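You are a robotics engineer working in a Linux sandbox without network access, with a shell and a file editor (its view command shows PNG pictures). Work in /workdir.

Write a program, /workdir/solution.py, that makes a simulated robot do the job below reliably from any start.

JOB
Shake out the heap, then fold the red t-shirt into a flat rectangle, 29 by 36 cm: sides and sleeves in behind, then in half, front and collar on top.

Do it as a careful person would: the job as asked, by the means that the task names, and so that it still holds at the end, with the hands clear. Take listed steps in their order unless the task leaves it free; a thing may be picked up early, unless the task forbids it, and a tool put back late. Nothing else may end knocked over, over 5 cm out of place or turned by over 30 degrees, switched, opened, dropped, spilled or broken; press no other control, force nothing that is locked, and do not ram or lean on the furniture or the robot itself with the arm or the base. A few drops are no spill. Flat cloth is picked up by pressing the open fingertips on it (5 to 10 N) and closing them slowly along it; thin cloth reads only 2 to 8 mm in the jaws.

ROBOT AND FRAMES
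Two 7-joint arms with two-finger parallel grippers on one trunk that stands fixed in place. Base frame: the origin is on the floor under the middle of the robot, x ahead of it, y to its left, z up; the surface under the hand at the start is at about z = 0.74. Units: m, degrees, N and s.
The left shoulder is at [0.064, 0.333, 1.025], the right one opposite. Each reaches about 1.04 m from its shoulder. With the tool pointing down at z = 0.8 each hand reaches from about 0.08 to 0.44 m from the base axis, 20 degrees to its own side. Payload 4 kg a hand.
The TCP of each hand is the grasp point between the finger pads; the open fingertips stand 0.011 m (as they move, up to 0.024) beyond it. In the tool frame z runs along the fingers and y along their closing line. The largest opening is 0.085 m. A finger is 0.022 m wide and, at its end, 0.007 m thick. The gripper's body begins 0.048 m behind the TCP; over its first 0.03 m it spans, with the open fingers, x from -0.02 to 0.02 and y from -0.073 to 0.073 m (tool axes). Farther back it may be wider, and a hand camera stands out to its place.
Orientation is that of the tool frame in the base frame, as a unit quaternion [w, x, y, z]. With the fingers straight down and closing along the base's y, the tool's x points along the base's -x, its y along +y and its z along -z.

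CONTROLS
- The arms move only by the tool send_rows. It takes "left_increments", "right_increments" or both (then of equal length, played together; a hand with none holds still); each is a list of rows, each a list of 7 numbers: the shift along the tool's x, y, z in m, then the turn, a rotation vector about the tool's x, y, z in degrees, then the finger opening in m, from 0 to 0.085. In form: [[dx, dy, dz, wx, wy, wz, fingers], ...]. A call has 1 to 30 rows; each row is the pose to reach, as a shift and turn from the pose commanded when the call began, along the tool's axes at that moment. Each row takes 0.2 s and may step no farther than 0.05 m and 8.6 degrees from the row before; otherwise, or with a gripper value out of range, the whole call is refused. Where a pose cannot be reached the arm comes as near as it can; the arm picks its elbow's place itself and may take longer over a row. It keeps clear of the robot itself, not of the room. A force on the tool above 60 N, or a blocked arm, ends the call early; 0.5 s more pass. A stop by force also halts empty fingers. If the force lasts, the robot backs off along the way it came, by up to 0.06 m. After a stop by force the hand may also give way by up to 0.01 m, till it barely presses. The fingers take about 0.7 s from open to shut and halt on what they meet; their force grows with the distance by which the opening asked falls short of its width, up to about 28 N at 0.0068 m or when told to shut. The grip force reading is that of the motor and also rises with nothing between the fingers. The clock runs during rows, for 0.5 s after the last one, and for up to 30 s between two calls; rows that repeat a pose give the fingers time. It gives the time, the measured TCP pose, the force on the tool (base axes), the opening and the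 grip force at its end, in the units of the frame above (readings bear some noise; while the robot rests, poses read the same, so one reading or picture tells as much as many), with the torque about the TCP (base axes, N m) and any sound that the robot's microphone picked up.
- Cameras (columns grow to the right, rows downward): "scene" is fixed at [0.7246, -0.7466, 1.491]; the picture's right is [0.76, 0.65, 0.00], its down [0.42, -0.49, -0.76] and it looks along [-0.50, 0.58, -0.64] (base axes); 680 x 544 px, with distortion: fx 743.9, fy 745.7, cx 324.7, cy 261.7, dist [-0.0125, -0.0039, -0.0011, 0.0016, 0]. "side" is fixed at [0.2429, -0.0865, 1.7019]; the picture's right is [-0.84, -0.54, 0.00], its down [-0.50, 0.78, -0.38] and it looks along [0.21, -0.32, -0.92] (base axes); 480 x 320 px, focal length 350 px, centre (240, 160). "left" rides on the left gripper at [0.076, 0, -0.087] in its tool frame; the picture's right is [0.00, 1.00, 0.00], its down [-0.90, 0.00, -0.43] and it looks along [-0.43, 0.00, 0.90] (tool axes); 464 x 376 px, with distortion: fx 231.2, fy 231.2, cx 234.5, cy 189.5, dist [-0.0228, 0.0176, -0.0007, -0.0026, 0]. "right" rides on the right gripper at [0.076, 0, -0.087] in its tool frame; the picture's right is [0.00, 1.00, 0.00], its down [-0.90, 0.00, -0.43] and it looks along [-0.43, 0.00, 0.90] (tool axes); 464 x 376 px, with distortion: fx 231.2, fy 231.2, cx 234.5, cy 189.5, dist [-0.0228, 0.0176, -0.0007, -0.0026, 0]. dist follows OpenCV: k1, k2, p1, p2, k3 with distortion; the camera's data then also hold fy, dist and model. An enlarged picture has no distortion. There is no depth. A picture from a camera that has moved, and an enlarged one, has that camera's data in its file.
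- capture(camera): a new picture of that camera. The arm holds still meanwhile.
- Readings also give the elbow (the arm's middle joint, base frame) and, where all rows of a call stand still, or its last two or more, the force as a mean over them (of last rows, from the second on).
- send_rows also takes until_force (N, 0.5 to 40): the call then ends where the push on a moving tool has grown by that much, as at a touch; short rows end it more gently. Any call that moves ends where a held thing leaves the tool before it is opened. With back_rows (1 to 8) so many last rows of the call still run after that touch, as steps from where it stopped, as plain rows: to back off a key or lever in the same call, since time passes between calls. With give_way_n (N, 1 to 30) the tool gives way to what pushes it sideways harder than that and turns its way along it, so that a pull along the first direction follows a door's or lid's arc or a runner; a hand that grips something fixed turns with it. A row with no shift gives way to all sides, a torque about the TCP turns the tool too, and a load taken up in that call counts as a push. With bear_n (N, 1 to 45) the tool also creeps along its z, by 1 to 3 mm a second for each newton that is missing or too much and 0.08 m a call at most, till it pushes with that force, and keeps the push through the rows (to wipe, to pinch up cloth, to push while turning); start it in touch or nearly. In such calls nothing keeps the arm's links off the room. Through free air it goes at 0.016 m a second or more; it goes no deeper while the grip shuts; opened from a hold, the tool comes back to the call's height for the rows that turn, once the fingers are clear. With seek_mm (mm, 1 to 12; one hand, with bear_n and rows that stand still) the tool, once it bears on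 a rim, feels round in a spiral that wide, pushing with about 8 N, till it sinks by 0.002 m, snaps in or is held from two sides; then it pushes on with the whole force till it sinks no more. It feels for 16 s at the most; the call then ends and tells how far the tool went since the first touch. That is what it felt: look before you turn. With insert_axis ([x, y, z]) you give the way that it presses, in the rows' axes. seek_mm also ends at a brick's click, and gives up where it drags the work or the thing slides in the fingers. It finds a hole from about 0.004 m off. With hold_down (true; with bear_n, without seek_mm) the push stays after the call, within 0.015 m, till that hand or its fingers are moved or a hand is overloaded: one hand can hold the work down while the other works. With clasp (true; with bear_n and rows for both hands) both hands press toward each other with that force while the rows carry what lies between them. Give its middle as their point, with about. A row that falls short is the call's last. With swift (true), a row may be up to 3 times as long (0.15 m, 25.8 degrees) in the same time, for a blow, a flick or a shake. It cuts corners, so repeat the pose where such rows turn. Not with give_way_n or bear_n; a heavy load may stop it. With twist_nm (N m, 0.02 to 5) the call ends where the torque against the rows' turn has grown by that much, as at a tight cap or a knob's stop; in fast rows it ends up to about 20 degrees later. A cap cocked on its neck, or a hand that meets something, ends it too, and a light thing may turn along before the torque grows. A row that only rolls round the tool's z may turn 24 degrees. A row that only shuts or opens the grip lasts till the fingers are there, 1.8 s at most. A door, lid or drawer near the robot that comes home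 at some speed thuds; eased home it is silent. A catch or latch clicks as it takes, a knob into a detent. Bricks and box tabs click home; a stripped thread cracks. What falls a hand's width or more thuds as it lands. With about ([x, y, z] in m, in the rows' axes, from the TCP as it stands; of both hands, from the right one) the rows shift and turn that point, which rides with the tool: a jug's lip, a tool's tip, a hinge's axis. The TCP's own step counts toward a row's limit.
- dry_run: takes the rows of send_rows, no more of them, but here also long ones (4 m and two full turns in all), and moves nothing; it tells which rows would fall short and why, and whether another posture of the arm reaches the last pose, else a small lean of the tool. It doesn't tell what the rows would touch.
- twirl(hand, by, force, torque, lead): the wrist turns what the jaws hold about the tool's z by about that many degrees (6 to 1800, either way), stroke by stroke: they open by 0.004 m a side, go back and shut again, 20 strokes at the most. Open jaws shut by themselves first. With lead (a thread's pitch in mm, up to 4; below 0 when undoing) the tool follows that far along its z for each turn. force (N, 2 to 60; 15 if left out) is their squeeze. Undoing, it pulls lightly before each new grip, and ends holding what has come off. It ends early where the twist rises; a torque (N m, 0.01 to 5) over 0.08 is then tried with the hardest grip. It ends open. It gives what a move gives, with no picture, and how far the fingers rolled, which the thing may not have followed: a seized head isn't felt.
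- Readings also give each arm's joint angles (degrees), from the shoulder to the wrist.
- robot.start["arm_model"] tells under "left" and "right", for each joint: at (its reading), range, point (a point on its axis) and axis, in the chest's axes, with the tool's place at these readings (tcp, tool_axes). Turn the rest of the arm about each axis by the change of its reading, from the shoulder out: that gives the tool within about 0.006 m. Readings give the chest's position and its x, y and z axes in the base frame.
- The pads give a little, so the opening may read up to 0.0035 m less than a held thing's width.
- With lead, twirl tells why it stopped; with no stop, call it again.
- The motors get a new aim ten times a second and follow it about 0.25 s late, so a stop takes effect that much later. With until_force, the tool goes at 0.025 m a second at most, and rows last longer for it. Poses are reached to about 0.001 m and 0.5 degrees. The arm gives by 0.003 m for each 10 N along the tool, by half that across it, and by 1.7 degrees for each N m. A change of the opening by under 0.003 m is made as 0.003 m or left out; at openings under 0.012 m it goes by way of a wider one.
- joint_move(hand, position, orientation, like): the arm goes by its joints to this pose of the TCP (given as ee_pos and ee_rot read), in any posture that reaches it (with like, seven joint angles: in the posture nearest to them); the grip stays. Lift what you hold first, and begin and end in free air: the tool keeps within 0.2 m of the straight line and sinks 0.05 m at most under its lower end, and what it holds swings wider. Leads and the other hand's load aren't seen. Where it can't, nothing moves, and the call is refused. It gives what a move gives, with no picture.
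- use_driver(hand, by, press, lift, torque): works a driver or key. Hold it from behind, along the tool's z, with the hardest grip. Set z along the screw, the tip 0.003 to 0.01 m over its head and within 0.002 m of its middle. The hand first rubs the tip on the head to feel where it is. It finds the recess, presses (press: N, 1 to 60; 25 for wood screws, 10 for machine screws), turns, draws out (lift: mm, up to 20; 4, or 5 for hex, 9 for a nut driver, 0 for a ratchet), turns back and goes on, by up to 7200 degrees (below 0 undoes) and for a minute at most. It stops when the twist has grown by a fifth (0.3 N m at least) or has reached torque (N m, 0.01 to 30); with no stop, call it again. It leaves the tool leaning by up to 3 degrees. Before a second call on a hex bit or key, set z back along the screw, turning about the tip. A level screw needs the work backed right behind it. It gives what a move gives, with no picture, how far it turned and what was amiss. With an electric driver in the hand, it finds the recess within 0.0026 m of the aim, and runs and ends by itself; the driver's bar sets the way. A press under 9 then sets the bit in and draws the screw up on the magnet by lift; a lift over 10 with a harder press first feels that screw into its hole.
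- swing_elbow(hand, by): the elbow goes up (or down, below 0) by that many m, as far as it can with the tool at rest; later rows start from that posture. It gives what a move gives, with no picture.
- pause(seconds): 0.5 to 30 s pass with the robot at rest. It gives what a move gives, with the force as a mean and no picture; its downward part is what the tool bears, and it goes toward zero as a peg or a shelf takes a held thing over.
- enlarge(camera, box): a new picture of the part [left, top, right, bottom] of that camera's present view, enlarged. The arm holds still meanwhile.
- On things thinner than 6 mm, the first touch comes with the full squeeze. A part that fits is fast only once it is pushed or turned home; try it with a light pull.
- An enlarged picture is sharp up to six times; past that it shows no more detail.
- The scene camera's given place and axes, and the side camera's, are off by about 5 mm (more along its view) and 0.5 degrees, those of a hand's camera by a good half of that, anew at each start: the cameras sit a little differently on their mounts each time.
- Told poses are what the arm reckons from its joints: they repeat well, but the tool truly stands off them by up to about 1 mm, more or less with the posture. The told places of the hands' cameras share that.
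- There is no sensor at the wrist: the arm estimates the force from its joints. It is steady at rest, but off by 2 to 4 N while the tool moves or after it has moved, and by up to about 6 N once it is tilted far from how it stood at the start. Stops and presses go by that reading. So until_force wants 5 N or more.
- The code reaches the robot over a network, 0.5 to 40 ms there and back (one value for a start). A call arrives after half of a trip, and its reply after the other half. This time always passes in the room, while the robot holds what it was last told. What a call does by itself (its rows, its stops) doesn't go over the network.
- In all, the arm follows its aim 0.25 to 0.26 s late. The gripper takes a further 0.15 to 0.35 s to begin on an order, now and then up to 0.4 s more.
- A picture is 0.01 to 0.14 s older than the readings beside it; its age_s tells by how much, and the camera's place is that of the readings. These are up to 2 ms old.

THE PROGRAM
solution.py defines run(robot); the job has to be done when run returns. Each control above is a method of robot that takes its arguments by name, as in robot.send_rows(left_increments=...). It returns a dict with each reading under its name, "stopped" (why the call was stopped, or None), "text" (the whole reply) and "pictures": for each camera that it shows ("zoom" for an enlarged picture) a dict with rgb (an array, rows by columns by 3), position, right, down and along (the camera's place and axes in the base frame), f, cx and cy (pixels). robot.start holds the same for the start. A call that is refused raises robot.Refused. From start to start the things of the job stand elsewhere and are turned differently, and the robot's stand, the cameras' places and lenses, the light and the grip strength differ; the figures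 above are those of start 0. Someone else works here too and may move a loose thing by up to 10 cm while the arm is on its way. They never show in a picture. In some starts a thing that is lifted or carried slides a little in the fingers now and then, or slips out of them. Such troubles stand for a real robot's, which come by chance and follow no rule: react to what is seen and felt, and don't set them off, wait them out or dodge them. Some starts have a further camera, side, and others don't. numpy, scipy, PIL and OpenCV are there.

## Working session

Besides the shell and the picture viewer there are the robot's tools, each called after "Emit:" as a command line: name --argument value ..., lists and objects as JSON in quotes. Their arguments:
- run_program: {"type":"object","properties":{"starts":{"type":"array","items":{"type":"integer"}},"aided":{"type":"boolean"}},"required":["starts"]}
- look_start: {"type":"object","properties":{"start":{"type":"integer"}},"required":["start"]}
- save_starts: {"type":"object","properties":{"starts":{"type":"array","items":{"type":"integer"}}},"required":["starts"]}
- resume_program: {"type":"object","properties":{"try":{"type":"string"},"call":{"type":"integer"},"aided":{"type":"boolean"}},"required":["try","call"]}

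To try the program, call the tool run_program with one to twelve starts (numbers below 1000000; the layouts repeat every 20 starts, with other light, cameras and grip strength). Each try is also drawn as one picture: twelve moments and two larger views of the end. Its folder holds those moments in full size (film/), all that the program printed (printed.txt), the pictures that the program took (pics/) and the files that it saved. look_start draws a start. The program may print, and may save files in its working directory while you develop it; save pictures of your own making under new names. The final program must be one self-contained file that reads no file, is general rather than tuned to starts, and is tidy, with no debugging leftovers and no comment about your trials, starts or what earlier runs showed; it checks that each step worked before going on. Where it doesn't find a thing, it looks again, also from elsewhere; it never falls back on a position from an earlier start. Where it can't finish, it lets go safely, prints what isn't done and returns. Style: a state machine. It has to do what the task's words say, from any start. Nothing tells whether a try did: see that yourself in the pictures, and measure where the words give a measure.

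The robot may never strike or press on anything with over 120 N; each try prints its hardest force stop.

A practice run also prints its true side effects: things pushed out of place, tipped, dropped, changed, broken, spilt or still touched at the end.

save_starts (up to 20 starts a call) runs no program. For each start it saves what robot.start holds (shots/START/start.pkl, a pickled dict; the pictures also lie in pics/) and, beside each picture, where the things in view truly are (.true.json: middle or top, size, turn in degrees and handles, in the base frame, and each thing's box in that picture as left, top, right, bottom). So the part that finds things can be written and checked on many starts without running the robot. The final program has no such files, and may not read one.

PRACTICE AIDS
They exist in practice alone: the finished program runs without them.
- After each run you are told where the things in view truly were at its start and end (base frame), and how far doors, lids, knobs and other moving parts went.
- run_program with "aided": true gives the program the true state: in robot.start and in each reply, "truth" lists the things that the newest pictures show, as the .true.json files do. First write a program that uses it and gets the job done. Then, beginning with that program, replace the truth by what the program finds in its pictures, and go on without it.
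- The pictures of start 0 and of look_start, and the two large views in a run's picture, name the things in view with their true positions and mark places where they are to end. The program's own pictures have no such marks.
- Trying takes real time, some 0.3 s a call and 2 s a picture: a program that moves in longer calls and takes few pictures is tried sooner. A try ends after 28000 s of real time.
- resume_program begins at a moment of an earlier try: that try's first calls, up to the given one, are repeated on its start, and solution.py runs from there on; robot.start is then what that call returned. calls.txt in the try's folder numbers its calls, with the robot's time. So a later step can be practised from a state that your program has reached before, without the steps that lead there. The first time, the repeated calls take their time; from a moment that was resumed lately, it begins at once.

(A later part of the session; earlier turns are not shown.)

View /workdir/view/all_scene.jpg

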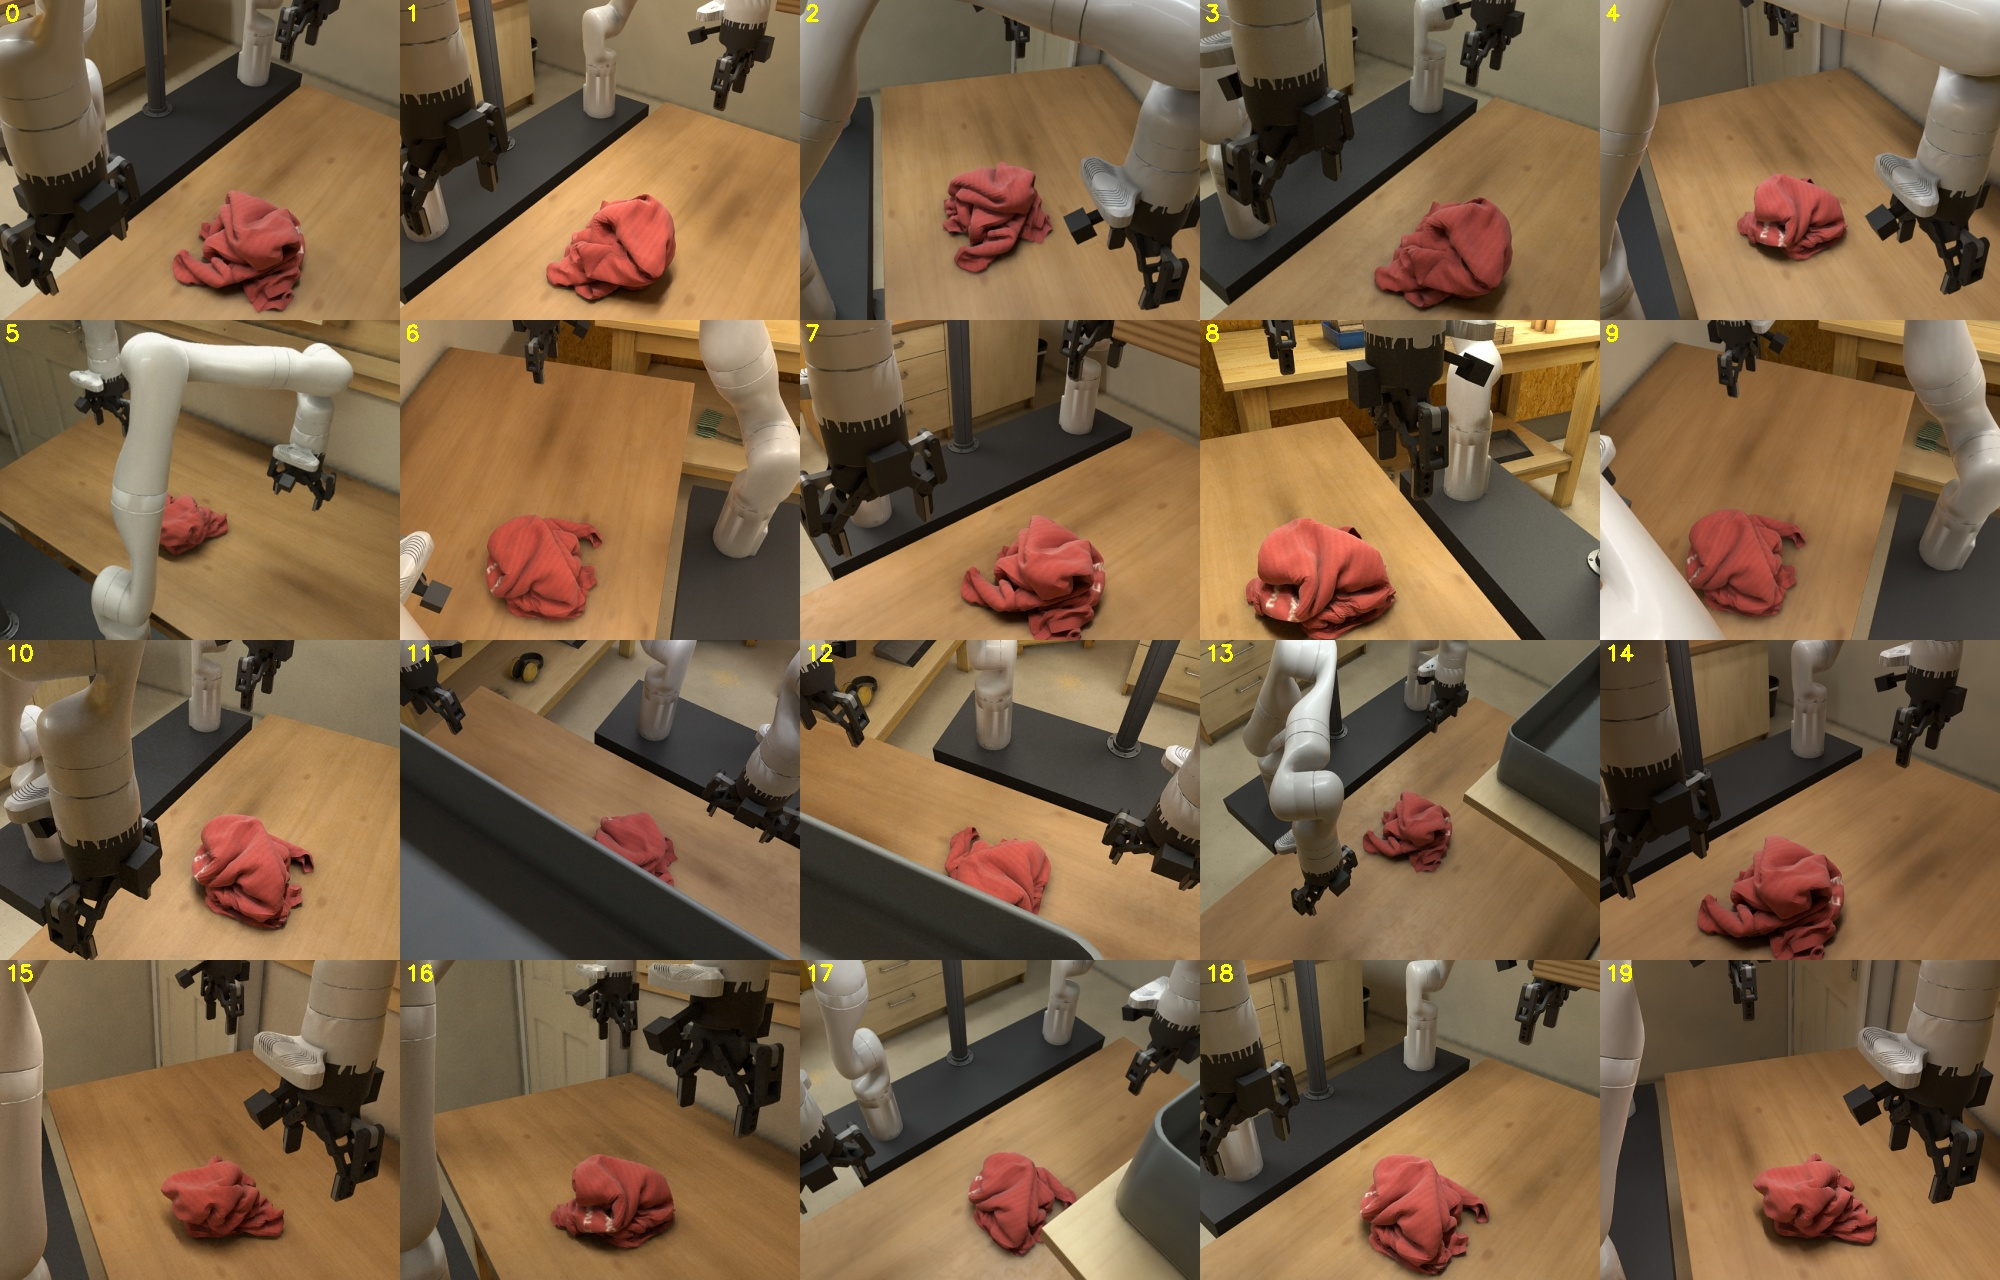

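View /workdir/view/all_side.jpg

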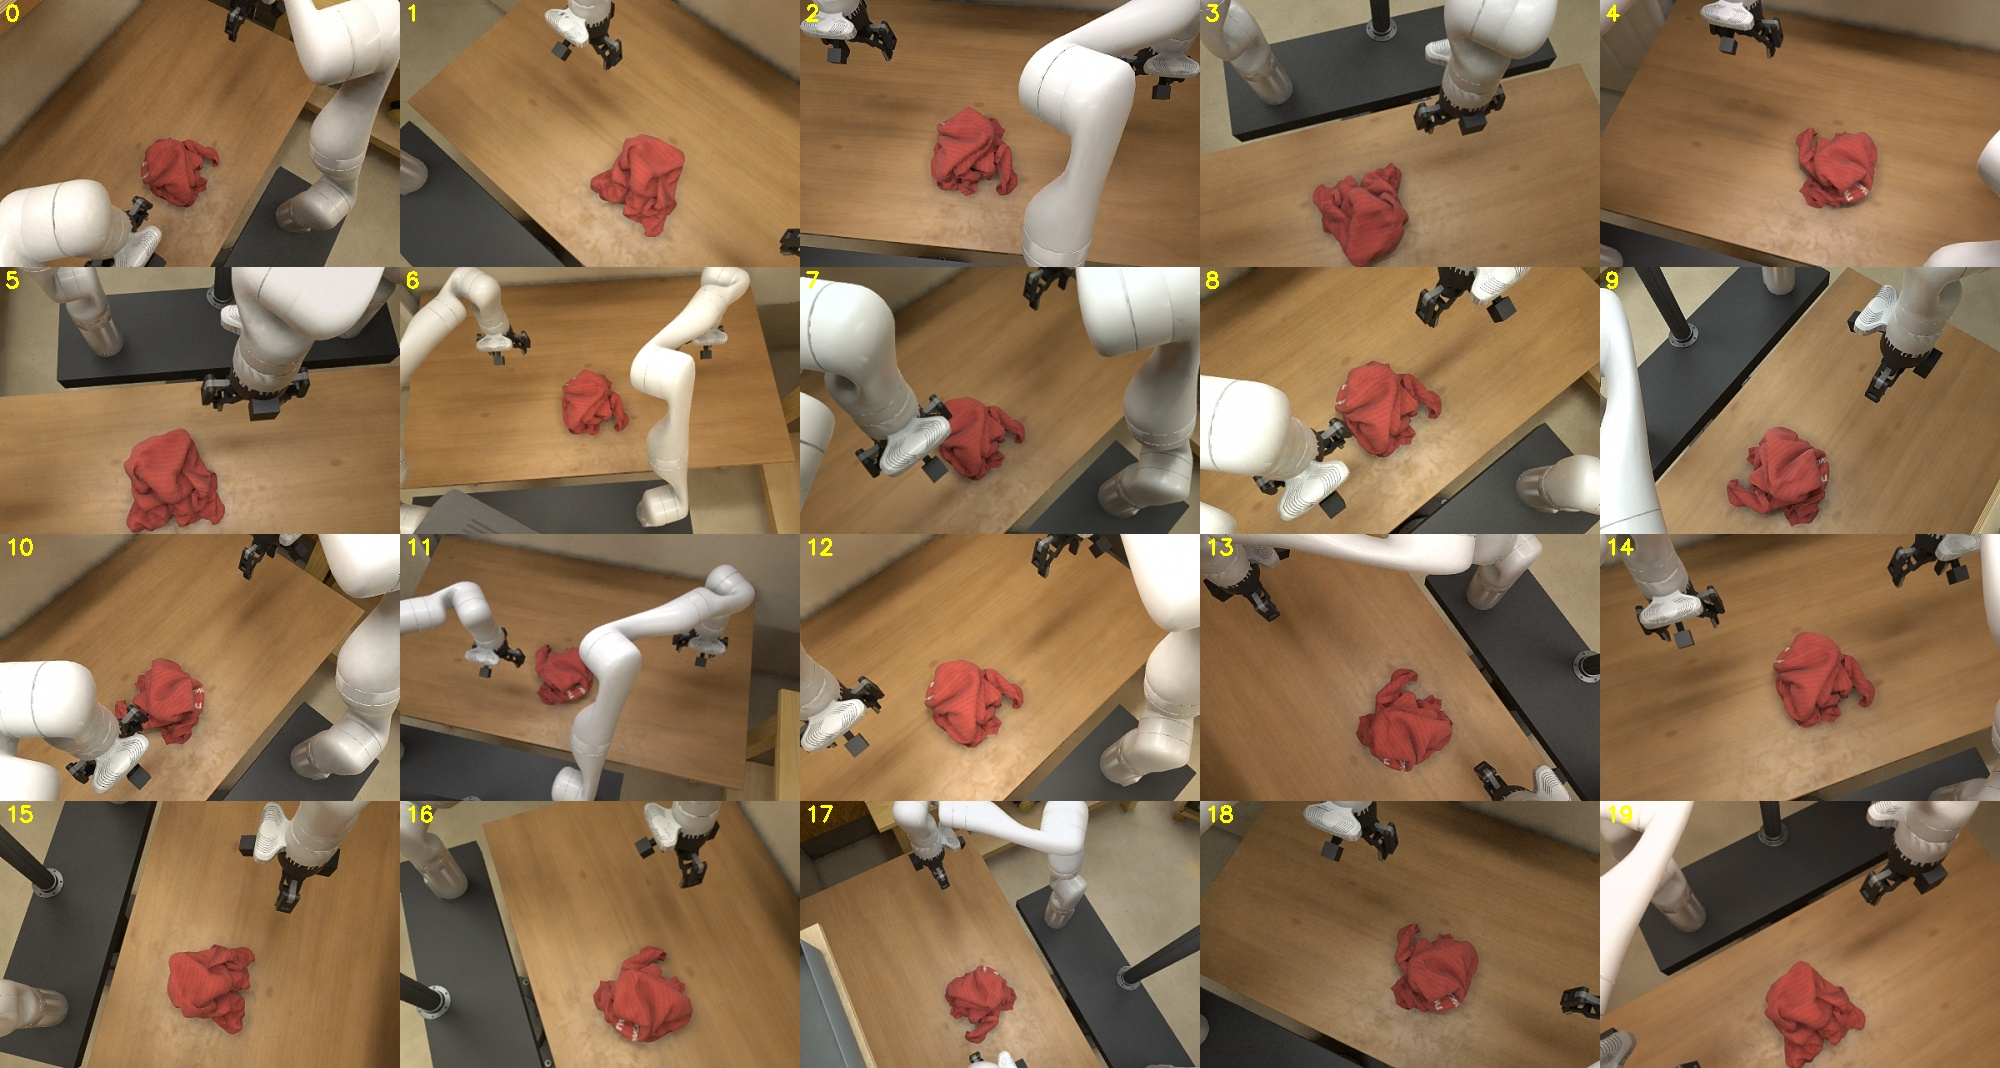

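View /workdir/view/all_left.jpg

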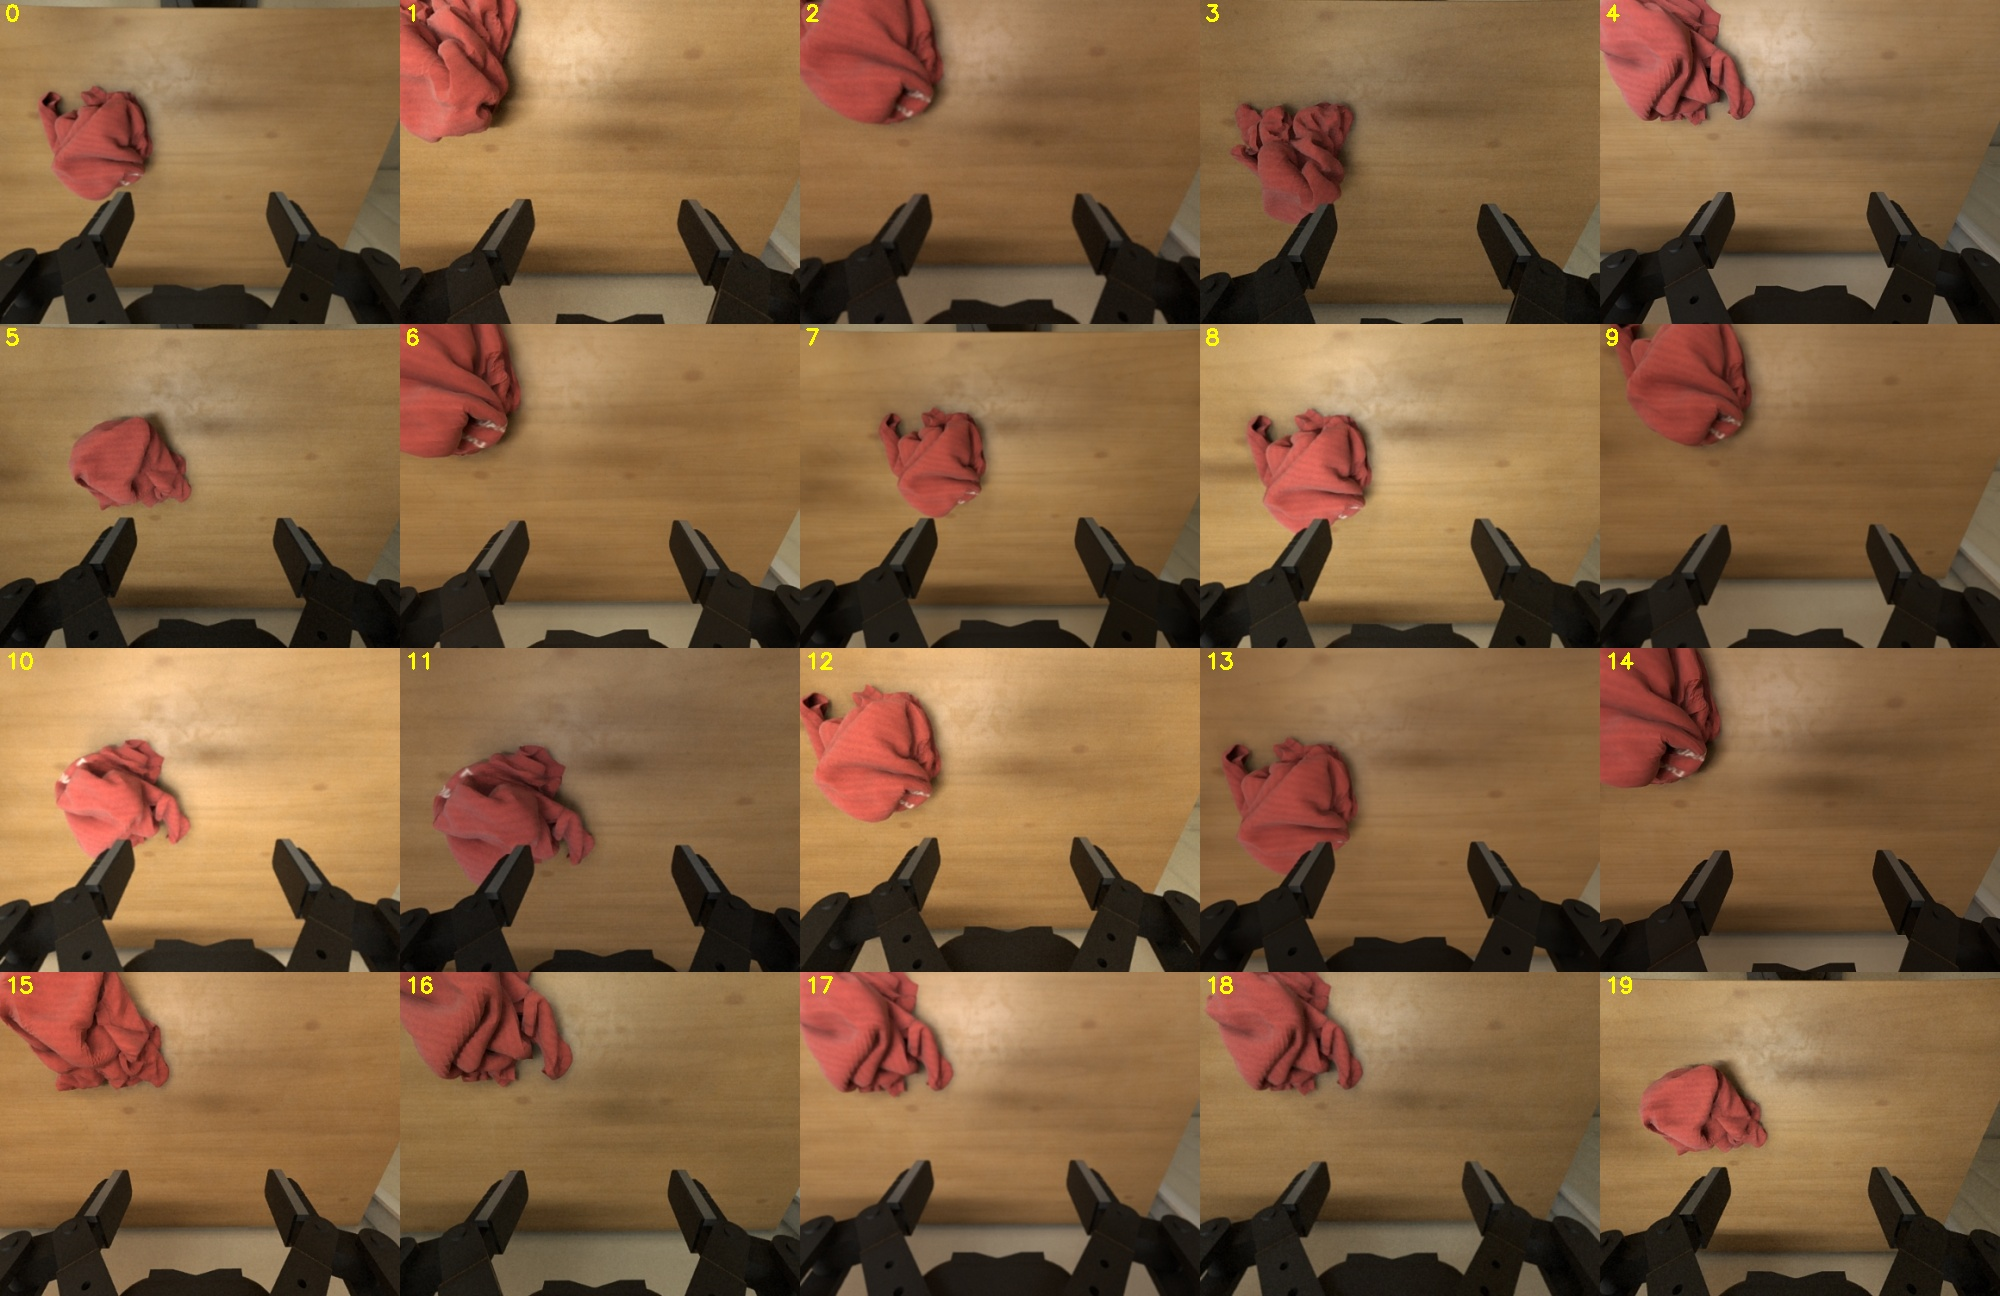

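```bash
cd /workdir; mkdir -p dev; cat > dev/lib0.py <<'E'
import time, pickle, os, sys
import numpy as np, cv2
from scipy.spatial.transform import Rotation as Rot, Slerp

HANDS=('left','right')
def q2R(q): return Rot.from_quat([q[1],q[2],q[3],q[0]])
def R2q(R):
    q=R.as_quat(); return [float(q[3]),float(q[0]),float(q[1]),float(q[2])]
DOWN=q2R([0,0,1,0])
def down(yaw=0,pitch=0):
    "pitch>0: fingers tilt toward +x before yaw"
    return Rot.from_euler('z',yaw,degrees=True)*Rot.from_euler('y',-pitch,degrees=True)*DOWN
class Rig:
    def __init__(s,robot):
        s.r=robot; s.last=robot.start; s.n=0
        s.grip={h:(0.085 if s.last[h+'_opening']>0.07 else (0.0 if s.last[h+'_opening']<0.02 else s.last[h+'_opening'])) for h in HANDS}
    def pos(s,h): return np.array(s.last[h+'_ee_pos'])
    def rot(s,h): return q2R(s.last[h+'_ee_rot'])
    def note(s,rep,tag=''):
        if 'left_ee_pos' in rep: s.last=rep
        if rep.get('stopped'): print('STOPPED',tag,rep['stopped'])
        return rep
    def rows(s,paths,**kw):
        n=max(len(p) for p in paths.values())
        for i in range(0,n,30):
            a={}
            for h,p in paths.items():
                p=list(p)+[p[-1]]*(n-len(p))
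                p0,R0=s.pos(h),s.rot(h)
                a[h+'_increments']=[[*map(float,R0.inv().apply(np.array(P)-p0)),*map(float,(R0.inv()*R).as_rotvec(degrees=True)),float(g)] for P,R,g in p[i:i+30]]
                s.grip[h]=p[min(n,i+30)-1][2]
            rep=s.note(s.r.send_rows(**a,**kw))
            if rep['stopped']: break
        return rep
    def line(s,goals,step=0.04,turn=7.5,hold=0,**kw):
        n=1; G={}
        for h,g in goals.items():
            g=list(g)+[None]*(3-len(g))
            P=s.pos(h) if g[0] is None else np.array(g[0],float); R=s.rot(h) if g[1] is None else g[1]; o=s.grip[h] if g[2] is None else g[2]
            G[h]=(P,R,o)
            n=max(n,int(np.ceil(np.linalg.norm(P-s.pos(h))/step)),int(np.ceil(np.degrees((s.rot(h).inv()*R).magnitude())/turn)))
        paths={}
        for h,(P,R,o) in G.items():
            p0,R0=s.pos(h),s.rot(h); rv=(R0.inv()*R).as_rotvec()
            paths[h]=[(p0+(P-p0)*k/n,R0*Rot.from_rotvec(rv*k/n),o) for k in range(1,n+1)]
            paths[h]+= [paths[h][-1]]*hold
        rep=s.rows(paths,**kw)
        for h,(P,R,o) in G.items():
            e=np.linalg.norm(P-s.pos(h)); a=np.degrees((s.rot(h).inv()*R).magnitude())
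            if e>0.01 or a>3: print('short',h,round(e,3),round(a,1),P,s.pos(h))
        return rep
    def snap(s,cam,tag=''):
        rep=s.r.capture(camera=cam)
        s.note(rep)
        p=rep['pictures'][cam]
        s.n+=1
        pickle.dump(dict(pic=p,rep={k:v for k,v in rep.items() if k!='pictures'}),open(f'snap_{s.n:03d}_{cam}_{tag}.pkl','wb'))
        return p
    def show(s,tag=''):
        l=s.last
        print(tag,'t',l['t'],*[f"| {h} {l[h+'_ee_pos']} F{l[h+'_force']} o{l[h+'_opening']} g{l[h+'_gripper_force']} q{l[h+'_joint angles']}" for h in HANDS])
        if 'truth' in l: print('   ',l['truth'])
E
cat > dev/e1.py <<'E'
def run(robot):
    print(os.getcwd(), sys.version)
    R=Rig(robot)
    t0=time.time()
    rep=R.line({'left':([0.35,0.3,1.25],down(0,0)),'right':([0.35,-0.4,1.25],down(0,0))})
    print(rep.keys(), rep['text'], list(rep.get('pictures',{})), time.time()-t0)
    R.show()
    t0=time.time()
    R.snap('left'); R.snap('right'); print(time.time()-t0)
    R.line({'left':([0.4,0.3,1.25],down(0,45)),'right':([0.4,-0.4,1.25],down(0,45))})
    R.show(); R.snap('left'); R.snap('right')
    R.line({'left':([0.5,0.3,1.35],down(0,75)),'right':([0.5,-0.4,1.35],down(0,75))})
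    R.show(); R.snap('left'); R.snap('right')
    R.line({'left':([0.35,0.3,1.25],down(0,0)),'right':([0.35,-0.4,1.25],down(0,0))})
    c=robot.start['truth'][0]['centre']
    R.line({'right':([c[0],c[1],0.95],down(0,0))})
    t0=time.time()
    R.line({'right':([c[0],c[1],0.80],down(0,0))}); R.show('down'); print(time.time()-t0)
    R.line({'right':(None,None,0.0)},hold=4); R.show('shut'); print(time.time()-t0)
    R.line({'right':([0.4,-0.15,1.3],down(0,0))}); R.show('up'); print(time.time()-t0)
    R.snap('scene'); R.snap('side'); R.show()
    R.line({'right':([0.45,-0.1,1.6],down(30,80))}); R.show('up'); print(time.time()-t0)
    R.line({'left':([0.45,0.45,1.15],down(-90,65))}); R.show('look')
    R.snap('left'); R.snap('scene'); R.snap('side'); R.show()
E
cat dev/lib0.py dev/e1.py > solution.py
```

```text
(no output)
```

Emit:
run_program --starts '[0]' --aided true

```text
start 0: the program ran to its end; ended at 31 s after 21 calls; force stops 0; side effects: work shirt is still touched; picture: runs/002_start0/film.png
truly, at the start (base frame, m): red work t-shirt middle [0.445, -0.25, 0.782], its own corners (two of the hem, then the upper outer ends) [[0.333, -0.259, 0.743], [0.462, -0.227, 0.741], [0.352, -0.373, 0.741], [0.373, -0.188, 0.741]], the middle of its top edge [0.571, -0.281, 0.743], 13% lying open
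truly, at the end (base frame, m): red work t-shirt middle [0.477, -0.062, 1.468], its own corners (two of the hem, then the upper outer ends) [[0.471, -0.134, 1.354], [0.506, -0.059, 1.515], [0.53, -0.086, 1.353], [0.413, -0.044, 1.228]], the middle of its top edge [0.512, -0.044, 1.305], 8% lying open
en': 0.1, 'neck': [0.427, -0.092, 0.908]}]
89.22014498710632
 t 21.9 | left [0.3505, 0.3006, 1.2489] F[1.1, -0.3, 0.5] o0.0851 g0.1 q[30.7, -1.0, 24.3, 69.9, 0.8, 111.0, 174.1] | right [0.4072, -0.1636, 1.2312] F[0.0, -0.7, -2.1] o0.0133 g24.9 q[73.1, 26.6, 92.6, 60.2, -30.6, 117.6, -175.1]
    [{'name': 'red work t-shirt', 'centre': [0.398, -0.147, 1.09], 'corners': [[0.268, -0.164, 1.029], [0.463, -0.22, 1.212], [0.491, -0.094, 0.903], [0.373, -0.042, 0.922]], 'top_z': 1.259, 'own_corners': [[0.312, -0.223, 1.037], [0.415, -0.147, 1.109], [0.398, -0.163, 0.934], [0.306, -0.126, 0.895]], 'lies_open': 0.1, 'neck': [0.427, -0.092, 0.908]}]
up t 25.0 | left [0.3505, 0.3005, 1.2489] F[0.4, -1.7, -0.2] o0.0851 g0.1 q[30.7, -1.0, 24.4, 69.8, 0.8, 111.0, 174.1] | right [0.4488, -0.0991, 1.6007] F[-2.8, -1.2, -1.5] o0.0125 g23.5 q[129.9, 20.0, 152.5, 58.3, -59.5, 69.9, -151.0]
    [{'name': 'red work t-shirt', 'centre': [0.476, -0.061, 1.469], 'corners': [[0.378, -0.052, 1.25], [0.433, -0.142, 1.501], [0.558, -0.101, 1.373], [0.53, 0.028, 1.325]], 'top_z': 1.667, 'own_corners': [[0.469, -0.136, 1.354], [0.506, -0.058, 1.516], [0.527, -0.082, 1.354], [0.413, -0.041, 1.229]], 'lies_open': 0.08, 'neck': [0.512, -0.039, 1.307]}]
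131.8919563293457
short left 0.064 32.9 [0.45 0.45 1.15] [0.4184 0.403  1.1797]
look t 30.4 | left [0.4184, 0.403, 1.1797] F[0.6, -0.4, -0.7] o0.0851 g0.1 q[122.3, -82.0, 17.2, 84.3, 52.8, 117.4, 175.3] | right [0.449, -0.0992, 1.5997] F[-2.2, -1.5, -1.0] o0.0125 g23.2 q[129.8, 20.0, 152.4, 58.3, -59.4, 70.0, -151.0]
    [{'name': 'red work t-shirt', 'centre': [0.477, -0.062, 1.468], 'corners': [[0.377, -0.05, 1.249], [0.432, -0.14, 1.518], [0.556, -0.117, 1.365], [0.532, 0.024, 1.323]], 'top_z': 1.666, 'own_corners': [[0.471, -0.134, 1.353], [0.506, -0.059, 1.515], [0.53, -0.086, 1.353], [0.413, -0.043, 1.228]], 'lies_open': 0.08, 'neck': [0.512, -0.044, 1.305]}]
 t 30.4 | left [0.4184, 0.403, 1.1797] F[0.6, -0.4, -0.7] o0.0851 g0.1 q[122.3, -82.0, 17.2, 84.3, 52.8, 117.4, 175.3] | right [0.449, -0.0992, 1.5997] F[-2.2, -1.5, -1.0] o0.0125 g23.2 q[129.8, 20.0, 152.4, 58.3, -59.4, 70.0, -151.0]
    [{'name': 'red work t-shirt', 'centre': [0.477, -0.062, 1.468], 'corners': [[0.377, -0.05, 1.249], [0.432, -0.14, 1.518], [0.556, -0.117, 1.365], [0.532, 0.024, 1.323]], 'top_z': 1.666, 'own_corners': [[0.471, -0.134, 1.353], [0.506, -0.059, 1.515], [0.53, -0.086, 1.353], [0.413, -0.043, 1.228]], 'lies_open': 0.08, 'neck': [0.512, -0.044, 1.305]}]
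```

```bash
cd /workdir; ls -R runs | head -80; cut -c1-330 runs/002_start0/printed.txt | head -70; cat runs/002_start0/calls.txt | cut -c1-200
```

```text
runs:
002_start0

runs/002_start0:
calls.txt
film
film.png
pics
printed.txt
snap_001_left_.pkl
snap_002_right_.pkl
snap_003_left_.pkl
snap_004_right_.pkl
snap_005_left_.pkl
snap_006_right_.pkl
snap_007_scene_.pkl
snap_008_side_.pkl
snap_009_left_.pkl
snap_010_scene_.pkl
snap_011_side_.pkl
solution.py

runs/002_start0/film:
00_0s.png
01_6s.png
02_6s.png
03_14s.png
04_22s.png
05_22s.png
06_22s.png
07_22s.png
08_30s.png
09_30s.png
10_30s.png
11_31s.png

runs/002_start0/pics:
000_left.json
000_left.png
000_right.json
000_right.png
000_scene.json
000_scene.png
000_side.json
000_side.png
002_left.json
002_left.png
003_right.json
003_right.png
005_left.json
005_left.png
006_right.json
006_right.png
009_left.json
009_left.png
010_right.json
010_right.png
018_scene.json
018_scene.png
019_side.json
019_side.png
023_left.json
023_left.png
024_scene.json
024_scene.png
025_side.json
025_side.png
/workdir/runs/002_start0 3.13.15 (main, Aug  5 2026, 12:25:43) [GCC 15.3.0]
dict_keys(['stopped', 'text', 't', 'left_ee_pos', 'left_ee_rot', 'left_force', 'left_ft_torque', 'left_opening', 'left_gripper_force', 'left_joint angles', 'left_elbow', 'right_ee_pos', 'right_ee_rot', 'right_force', 'right_ft_torque', 'right_opening', 'right_gripper_force', 'right_joint angles', 'right_elbow', "left joints allo
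left_ee_pos: [0.3496, 0.3003, 1.2504]
left_ee_rot: [0.001, 0.0, 1.0, -0.003]
left_force: [1.1, 0.5, 0.4]
left_ft_torque: [-0.11, 0.12, 0.03]
left_opening: 0.0851
left_gripper_force: 0.0
left_joint angles: [26.2, -0.9, 20.5, 69.6, 0.1, 111.2, 174.3]
left_elbow: [0.0581, 0.3372, 1.4459]
right_ee_pos: [0.3499, -0.3997, 1.25]
right_ee_rot: [0.002, 0.0, 1.0, -0.002]
right_force: [0.0, -1.3, -0.7]
right_ft_torque: [0.22, -0.01, 0.04]
right_opening: 0.0851
right_gripper_force: 0.1
right_joint angles: [6.4, 0.0, 20.1, 68.7, 0.1, 111.1, -166.2]
right_elbow: [0.063, -0.3361, 1.4459]
left joints allow a turn about the tool's z of: [0.0, -340.0]
right joints allow a turn about the tool's z of: [10.0, -340.0]
chest position: [0.0002, -0.0001, 1.0248]
chest axes: [[1.0, 0.0, -0.0001], [0.0, 1.0, 0.0001], [0.0001, -0.0001, 1.0]] [] 1.2663767337799072
 t 2.5 | left [0.3496, 0.3003, 1.2504] F[1.1, 0.5, 0.4] o0.0851 g0.0 q[26.2, -0.9, 20.5, 69.6, 0.1, 111.2, 174.3] | right [0.3499, -0.3997, 1.25] F[0.0, -1.3, -0.7] o0.0851 g0.1 q[6.4, 0.0, 20.1, 68.7, 0.1, 111.1, -166.2]
    [{'name': 'red work t-shirt', 'centre': [0.445, -0.25, 0.782], 'corners': [[0.34, -0.186, 0.761], [0.374, -0.39, 0.743], [0.567, -0.312, 0.745], [0.509, -0.162, 0.794]], 'top_z': 0.871, 'own_corners': [[0.333, -0.259, 0.743], [0.462, -0.227, 0.741], [0.352, -0.373, 0.741], [0.373, -0.188, 0.741]], 'lies_open': 0.13, 'neck': 
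0.8782687187194824
 t 4.3 | left [0.4002, 0.2998, 1.2495] F[-0.1, 0.1, -1.4] o0.0851 g0.0 q[29.8, -26.0, 6.4, 103.7, 21.9, 61.4, 153.6] | right [0.3995, -0.4005, 1.25] F[-1.1, -1.6, -0.4] o0.0851 g0.1 q[-1.7, -25.0, 13.1, 102.8, -6.7, 58.7, -162.8]
    [{'name': 'red work t-shirt', 'centre': [0.445, -0.25, 0.782], 'corners': [[0.34, -0.186, 0.761], [0.374, -0.39, 0.743], [0.567, -0.312, 0.745], [0.509, -0.162, 0.794]], 'top_z': 0.871, 'own_corners': [[0.333, -0.259, 0.743], [0.462, -0.227, 0.741], [0.352, -0.373, 0.741], [0.373, -0.188, 0.741]], 'lies_open': 0.13, 'neck': 
 t 6.0 | left [0.4996, 0.2989, 1.3511] F[0.7, 0.7, -1.6] o0.0851 g0.1 q[17.9, -24.0, 3.0, 110.1, 39.4, 24.0, 140.1] | right [0.5001, -0.4005, 1.3504] F[-1.5, -2.6, -1.0] o0.0851 g0.0 q[5.2, -24.1, 16.3, 109.7, -21.5, 20.8, -151.1]
    [{'name': 'red work t-shirt', 'centre': [0.445, -0.25, 0.782], 'corners': [[0.34, -0.186, 0.761], [0.374, -0.39, 0.743], [0.567, -0.312, 0.745], [0.509, -0.162, 0.794]], 'top_z': 0.871, 'own_corners': [[0.333, -0.259, 0.743], [0.462, -0.227, 0.741], [0.352, -0.373, 0.741], [0.373, -0.188, 0.741]], 'lies_open': 0.13, 'neck': 
down t 15.4 | left [0.3504, 0.3006, 1.249] F[0.0, -0.6, 0.3] o0.0851 g0.0 q[30.7, -1.0, 24.4, 69.9, 0.8, 111.0, 174.1] | right [0.445, -0.2493, 0.8008] F[-0.3, -0.7, 0.8] o0.0851 g0.1 q[44.1, 40.2, 47.6, 116.6, -44.2, 43.1, -148.2]
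    [{'name': 'red work t-shirt', 'centre': [0.444, -0.25, 0.773], 'corners': [[0.339, -0.186, 0.76], [0.374, -0.39, 0.744], [0.567, -0.313, 0.744], [0.501, -0.156, 0.795]], 'top_z': 0.86, 'own_corners': [[0.333, -0.259, 0.743], [0.462, -0.227, 0.741], [0.353, -0.374, 0.742], [0.373, -0.188, 0.741]], 'lies_open': 0.13, 'neck': [
5.6644017696380615
shut t 18.9 | left [0.3504, 0.3006, 1.2489] F[0.0, -0.5, -0.3] o0.0851 g0.0 q[30.7, -1.0, 24.4, 69.8, 0.8, 111.0, 174.1] | right [0.4455, -0.2493, 0.8014] F[-1.5, -1.3, 2.8] o0.0141 g26.6 q[44.0, 39.9, 47.5, 116.9, -44.6, 42.7, -148.0]
    [{'name': 'red work t-shirt', 'centre': [0.445, -0.247, 0.77], 'corners': [[0.337, -0.184, 0.761], [0.358, -0.373, 0.741], [0.57, -0.313, 0.747], [0.522, -0.176, 0.787]], 'top_z': 0.849, 'own_corners': [[0.332, -0.259, 0.742], [0.462, -0.229, 0.741], [0.358, -0.373, 0.741], [0.372, -0.186, 0.741]], 'lies_open': 0.13, 'neck':
48.863219261169434
short right 0.07 0.7 [ 0.4  -0.15  1.3 ] [ 0.4072 -0.1636  1.2312]
up t 21.9 | left [0.3505, 0.3006, 1.2489] F[1.1, -0.3, 0.5] o0.0851 g0.1 q[30.7, -1.0, 24.3, 69.9, 0.8, 111.0, 174.1] | right [0.4072, -0.1636, 1.2312] F[0.0, -0.7, -2.1] o0.0133 g24.9 q[73.1, 26.6, 92.6, 60.2, -30.6, 117.6, -175.1]
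    [{'name': 'red work t-shirt', 'centre': [0.398, -0.147, 1.09], 'corners': [[0.268, -0.164, 1.029], [0.463, -0.22, 1.212], [0.491, -0.094, 0.903], [0.373, -0.042, 0.922]], 'top_z': 1.259, 'own_corners': [[0.312, -0.223, 1.037], [0.415, -0.147, 1.109], [0.398, -0.163, 0.934], [0.306, -0.126, 0.895]], 'lies_open': 0.1, 'neck': 
89.22014498710632
 t 21.9 | left [0.3505, 0.3006, 1.2489] F[1.1, -0.3, 0.5] o0.0851 g0.1 q[30.7, -1.0, 24.3, 69.9, 0.8, 111.0, 174.1] | right [0.4072, -0.1636, 1.2312] F[0.0, -0.7, -2.1] o0.0133 g24.9 q[73.1, 26.6, 92.6, 60.2, -30.6, 117.6, -175.1]
    [{'name': 'red work t-shirt', 'centre': [0.398, -0.147, 1.09], 'corners': [[0.268, -0.164, 1.029], [0.463, -0.22, 1.212], [0.491, -0.094, 0.903], [0.373, -0.042, 0.922]], 'top_z': 1.259, 'own_corners': [[0.312, -0.223, 1.037], [0.415, -0.147, 1.109], [0.398, -0.163, 0.934], [0.306, -0.126, 0.895]], 'lies_open': 0.1, 'neck': 
up t 25.0 | left [0.3505, 0.3005, 1.2489] F[0.4, -1.7, -0.2] o0.0851 g0.1 q[30.7, -1.0, 24.4, 69.8, 0.8, 111.0, 174.1] | right [0.4488, -0.0991, 1.6007] F[-2.8, -1.2, -1.5] o0.0125 g23.5 q[129.9, 20.0, 152.5, 58.3, -59.5, 69.9, -151.0]
    [{'name': 'red work t-shirt', 'centre': [0.476, -0.061, 1.469], 'corners': [[0.378, -0.052, 1.25], [0.433, -0.142, 1.501], [0.558, -0.101, 1.373], [0.53, 0.028, 1.325]], 'top_z': 1.667, 'own_corners': [[0.469, -0.136, 1.354], [0.506, -0.058, 1.516], [0.527, -0.082, 1.354], [0.413, -0.041, 1.229]], 'lies_open': 0.08, 'neck': 
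131.8919563293457
short left 0.064 32.9 [0.45 0.45 1.15] [0.4184 0.403  1.1797]
look t 30.4 | left [0.4184, 0.403, 1.1797] F[0.6, -0.4, -0.7] o0.0851 g0.1 q[122.3, -82.0, 17.2, 84.3, 52.8, 117.4, 175.3] | right [0.449, -0.0992, 1.5997] F[-2.2, -1.5, -1.0] o0.0125 g23.2 q[129.8, 20.0, 152.4, 58.3, -59.4, 70.0, -151.0]
    [{'name': 'red work t-shirt', 'centre': [0.477, -0.062, 1.468], 'corners': [[0.377, -0.05, 1.249], [0.432, -0.14, 1.518], [0.556, -0.117, 1.365], [0.532, 0.024, 1.323]], 'top_z': 1.666, 'own_corners': [[0.471, -0.134, 1.353], [0.506, -0.059, 1.515], [0.53, -0.086, 1.353], [0.413, -0.043, 1.228]], 'lies_open': 0.08, 'neck': [
 t 30.4 | left [0.4184, 0.403, 1.1797] F[0.6, -0.4, -0.7] o0.0851 g0.1 q[122.3, -82.0, 17.2, 84.3, 52.8, 117.4, 175.3] | right [0.449, -0.0992, 1.5997] F[-2.2, -1.5, -1.0] o0.0125 g23.2 q[129.8, 20.0, 152.4, 58.3, -59.4, 70.0, -151.0]
    [{'name': 'red work t-shirt', 'centre': [0.477, -0.062, 1.468], 'corners': [[0.377, -0.05, 1.249], [0.432, -0.14, 1.518], [0.556, -0.117, 1.365], [0.532, 0.024, 1.323]], 'top_z': 1.666, 'own_corners': [[0.471, -0.134, 1.353], [0.506, -0.059, 1.515], [0.53, -0.086, 1.353], [0.413, -0.043, 1.228]], 'lies_open': 0.08, 'neck': [
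1 2.5 s send_rows
2 2.6 s capture
3 2.6 s capture
4 4.3 s send_rows
5 4.3 s capture
6 4.3 s capture
7 6.0 s send_rows
8 6.0 s capture
9 6.0 s capture
10 8.9 s send_rows
11 14.1 s send_rows
12 15.4 s send_rows
13 18.9 s send_rows
14 21.9 s send_rows
15 21.9 s capture
16 21.9 s capture
17 25.0 s send_rows
18 30.4 s send_rows
19 30.5 s capture
20 30.5 s capture
21 30.5 s capture
```

View /workdir/runs/002_start0/film.png

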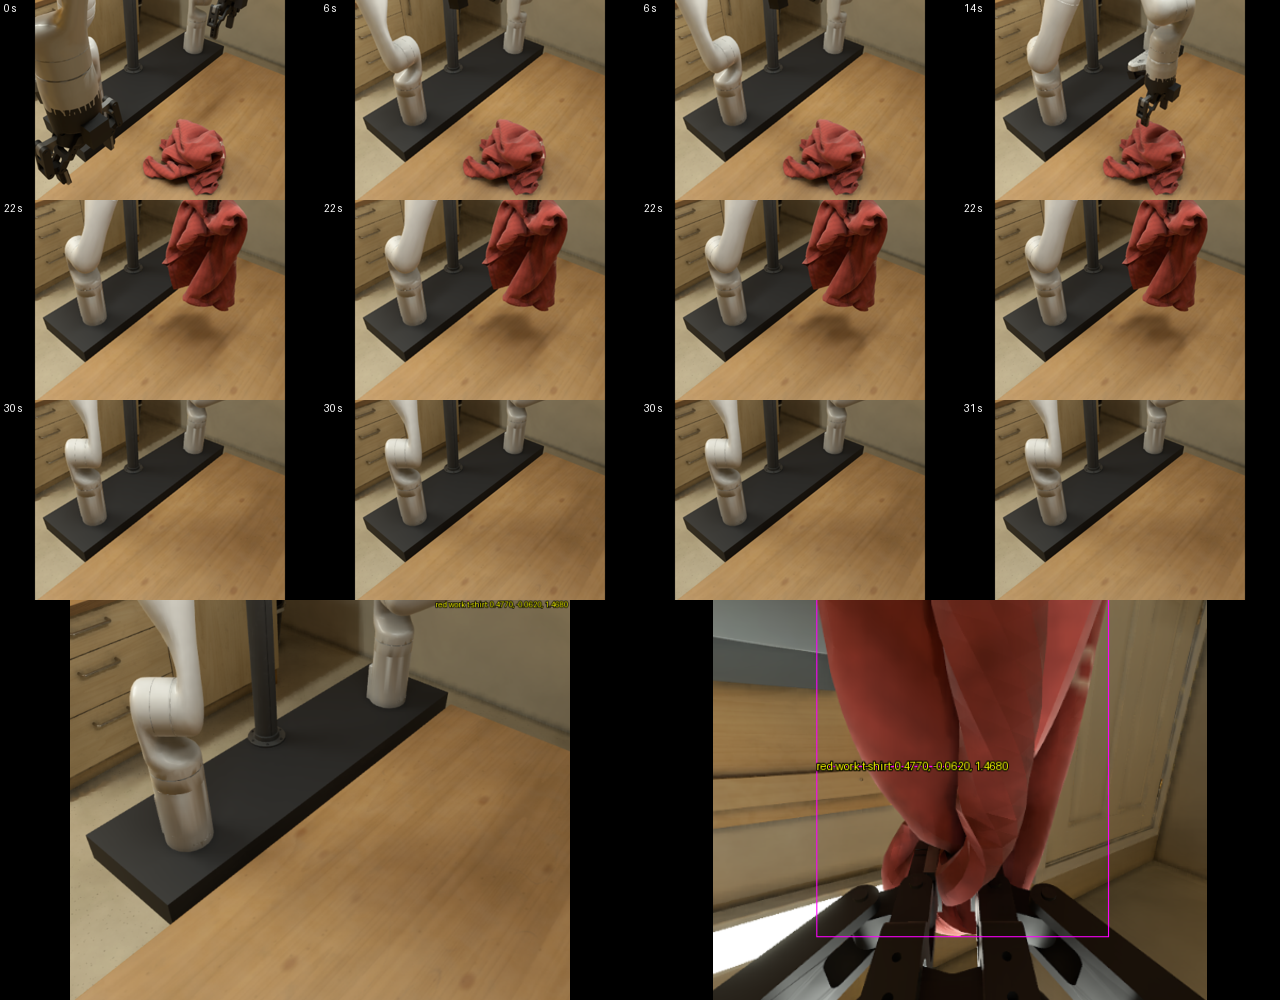

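```bash
cd /workdir/runs/002_start0; python3 -c "
import cv2, numpy as np
n=['002_left','003_right','005_left','006_right','009_left','010_right','023_left','018_scene','019_side']
ims=[cv2.resize(cv2.imread('pics/'+a+'.png'),(580,470)) for a in n]
cv2.imwrite('/workdir/view/a.jpg',np.vstack([np.hstack(ims[i:i+3]) for i in (0,3,6)]))
"; cat pics/009_left.json; cat pics/002_left.json
```

```text
{"position": [0.3961, 0.2984, 1.2997], "right": [0.0009, 1.0, -0.0021], "down": [-0.1848, 0.0022, 0.9828], "along": [0.9828, -0.0004, 0.1848], "f": 231.2, "cx": 234.5, "cy": 189.5, "fy": 231.2, "dist": [-0.0228, 0.0176, -0.0007, -0.0026, 0], "model": "radial", "age_s": 0.102}{"position": [0.2732, 0.3004, 1.3367], "right": [0.0001, 1.0, -0.0036], "down": [0.9017, 0.0015, 0.4324], "along": [0.4324, -0.0033, -0.9017], "f": 231.2, "cx": 234.5, "cy": 189.5, "fy": 231.2, "dist": [-0.0228, 0.0176, -0.0007, -0.0026, 0], "model": "radial", "age_s": 0.109}
```

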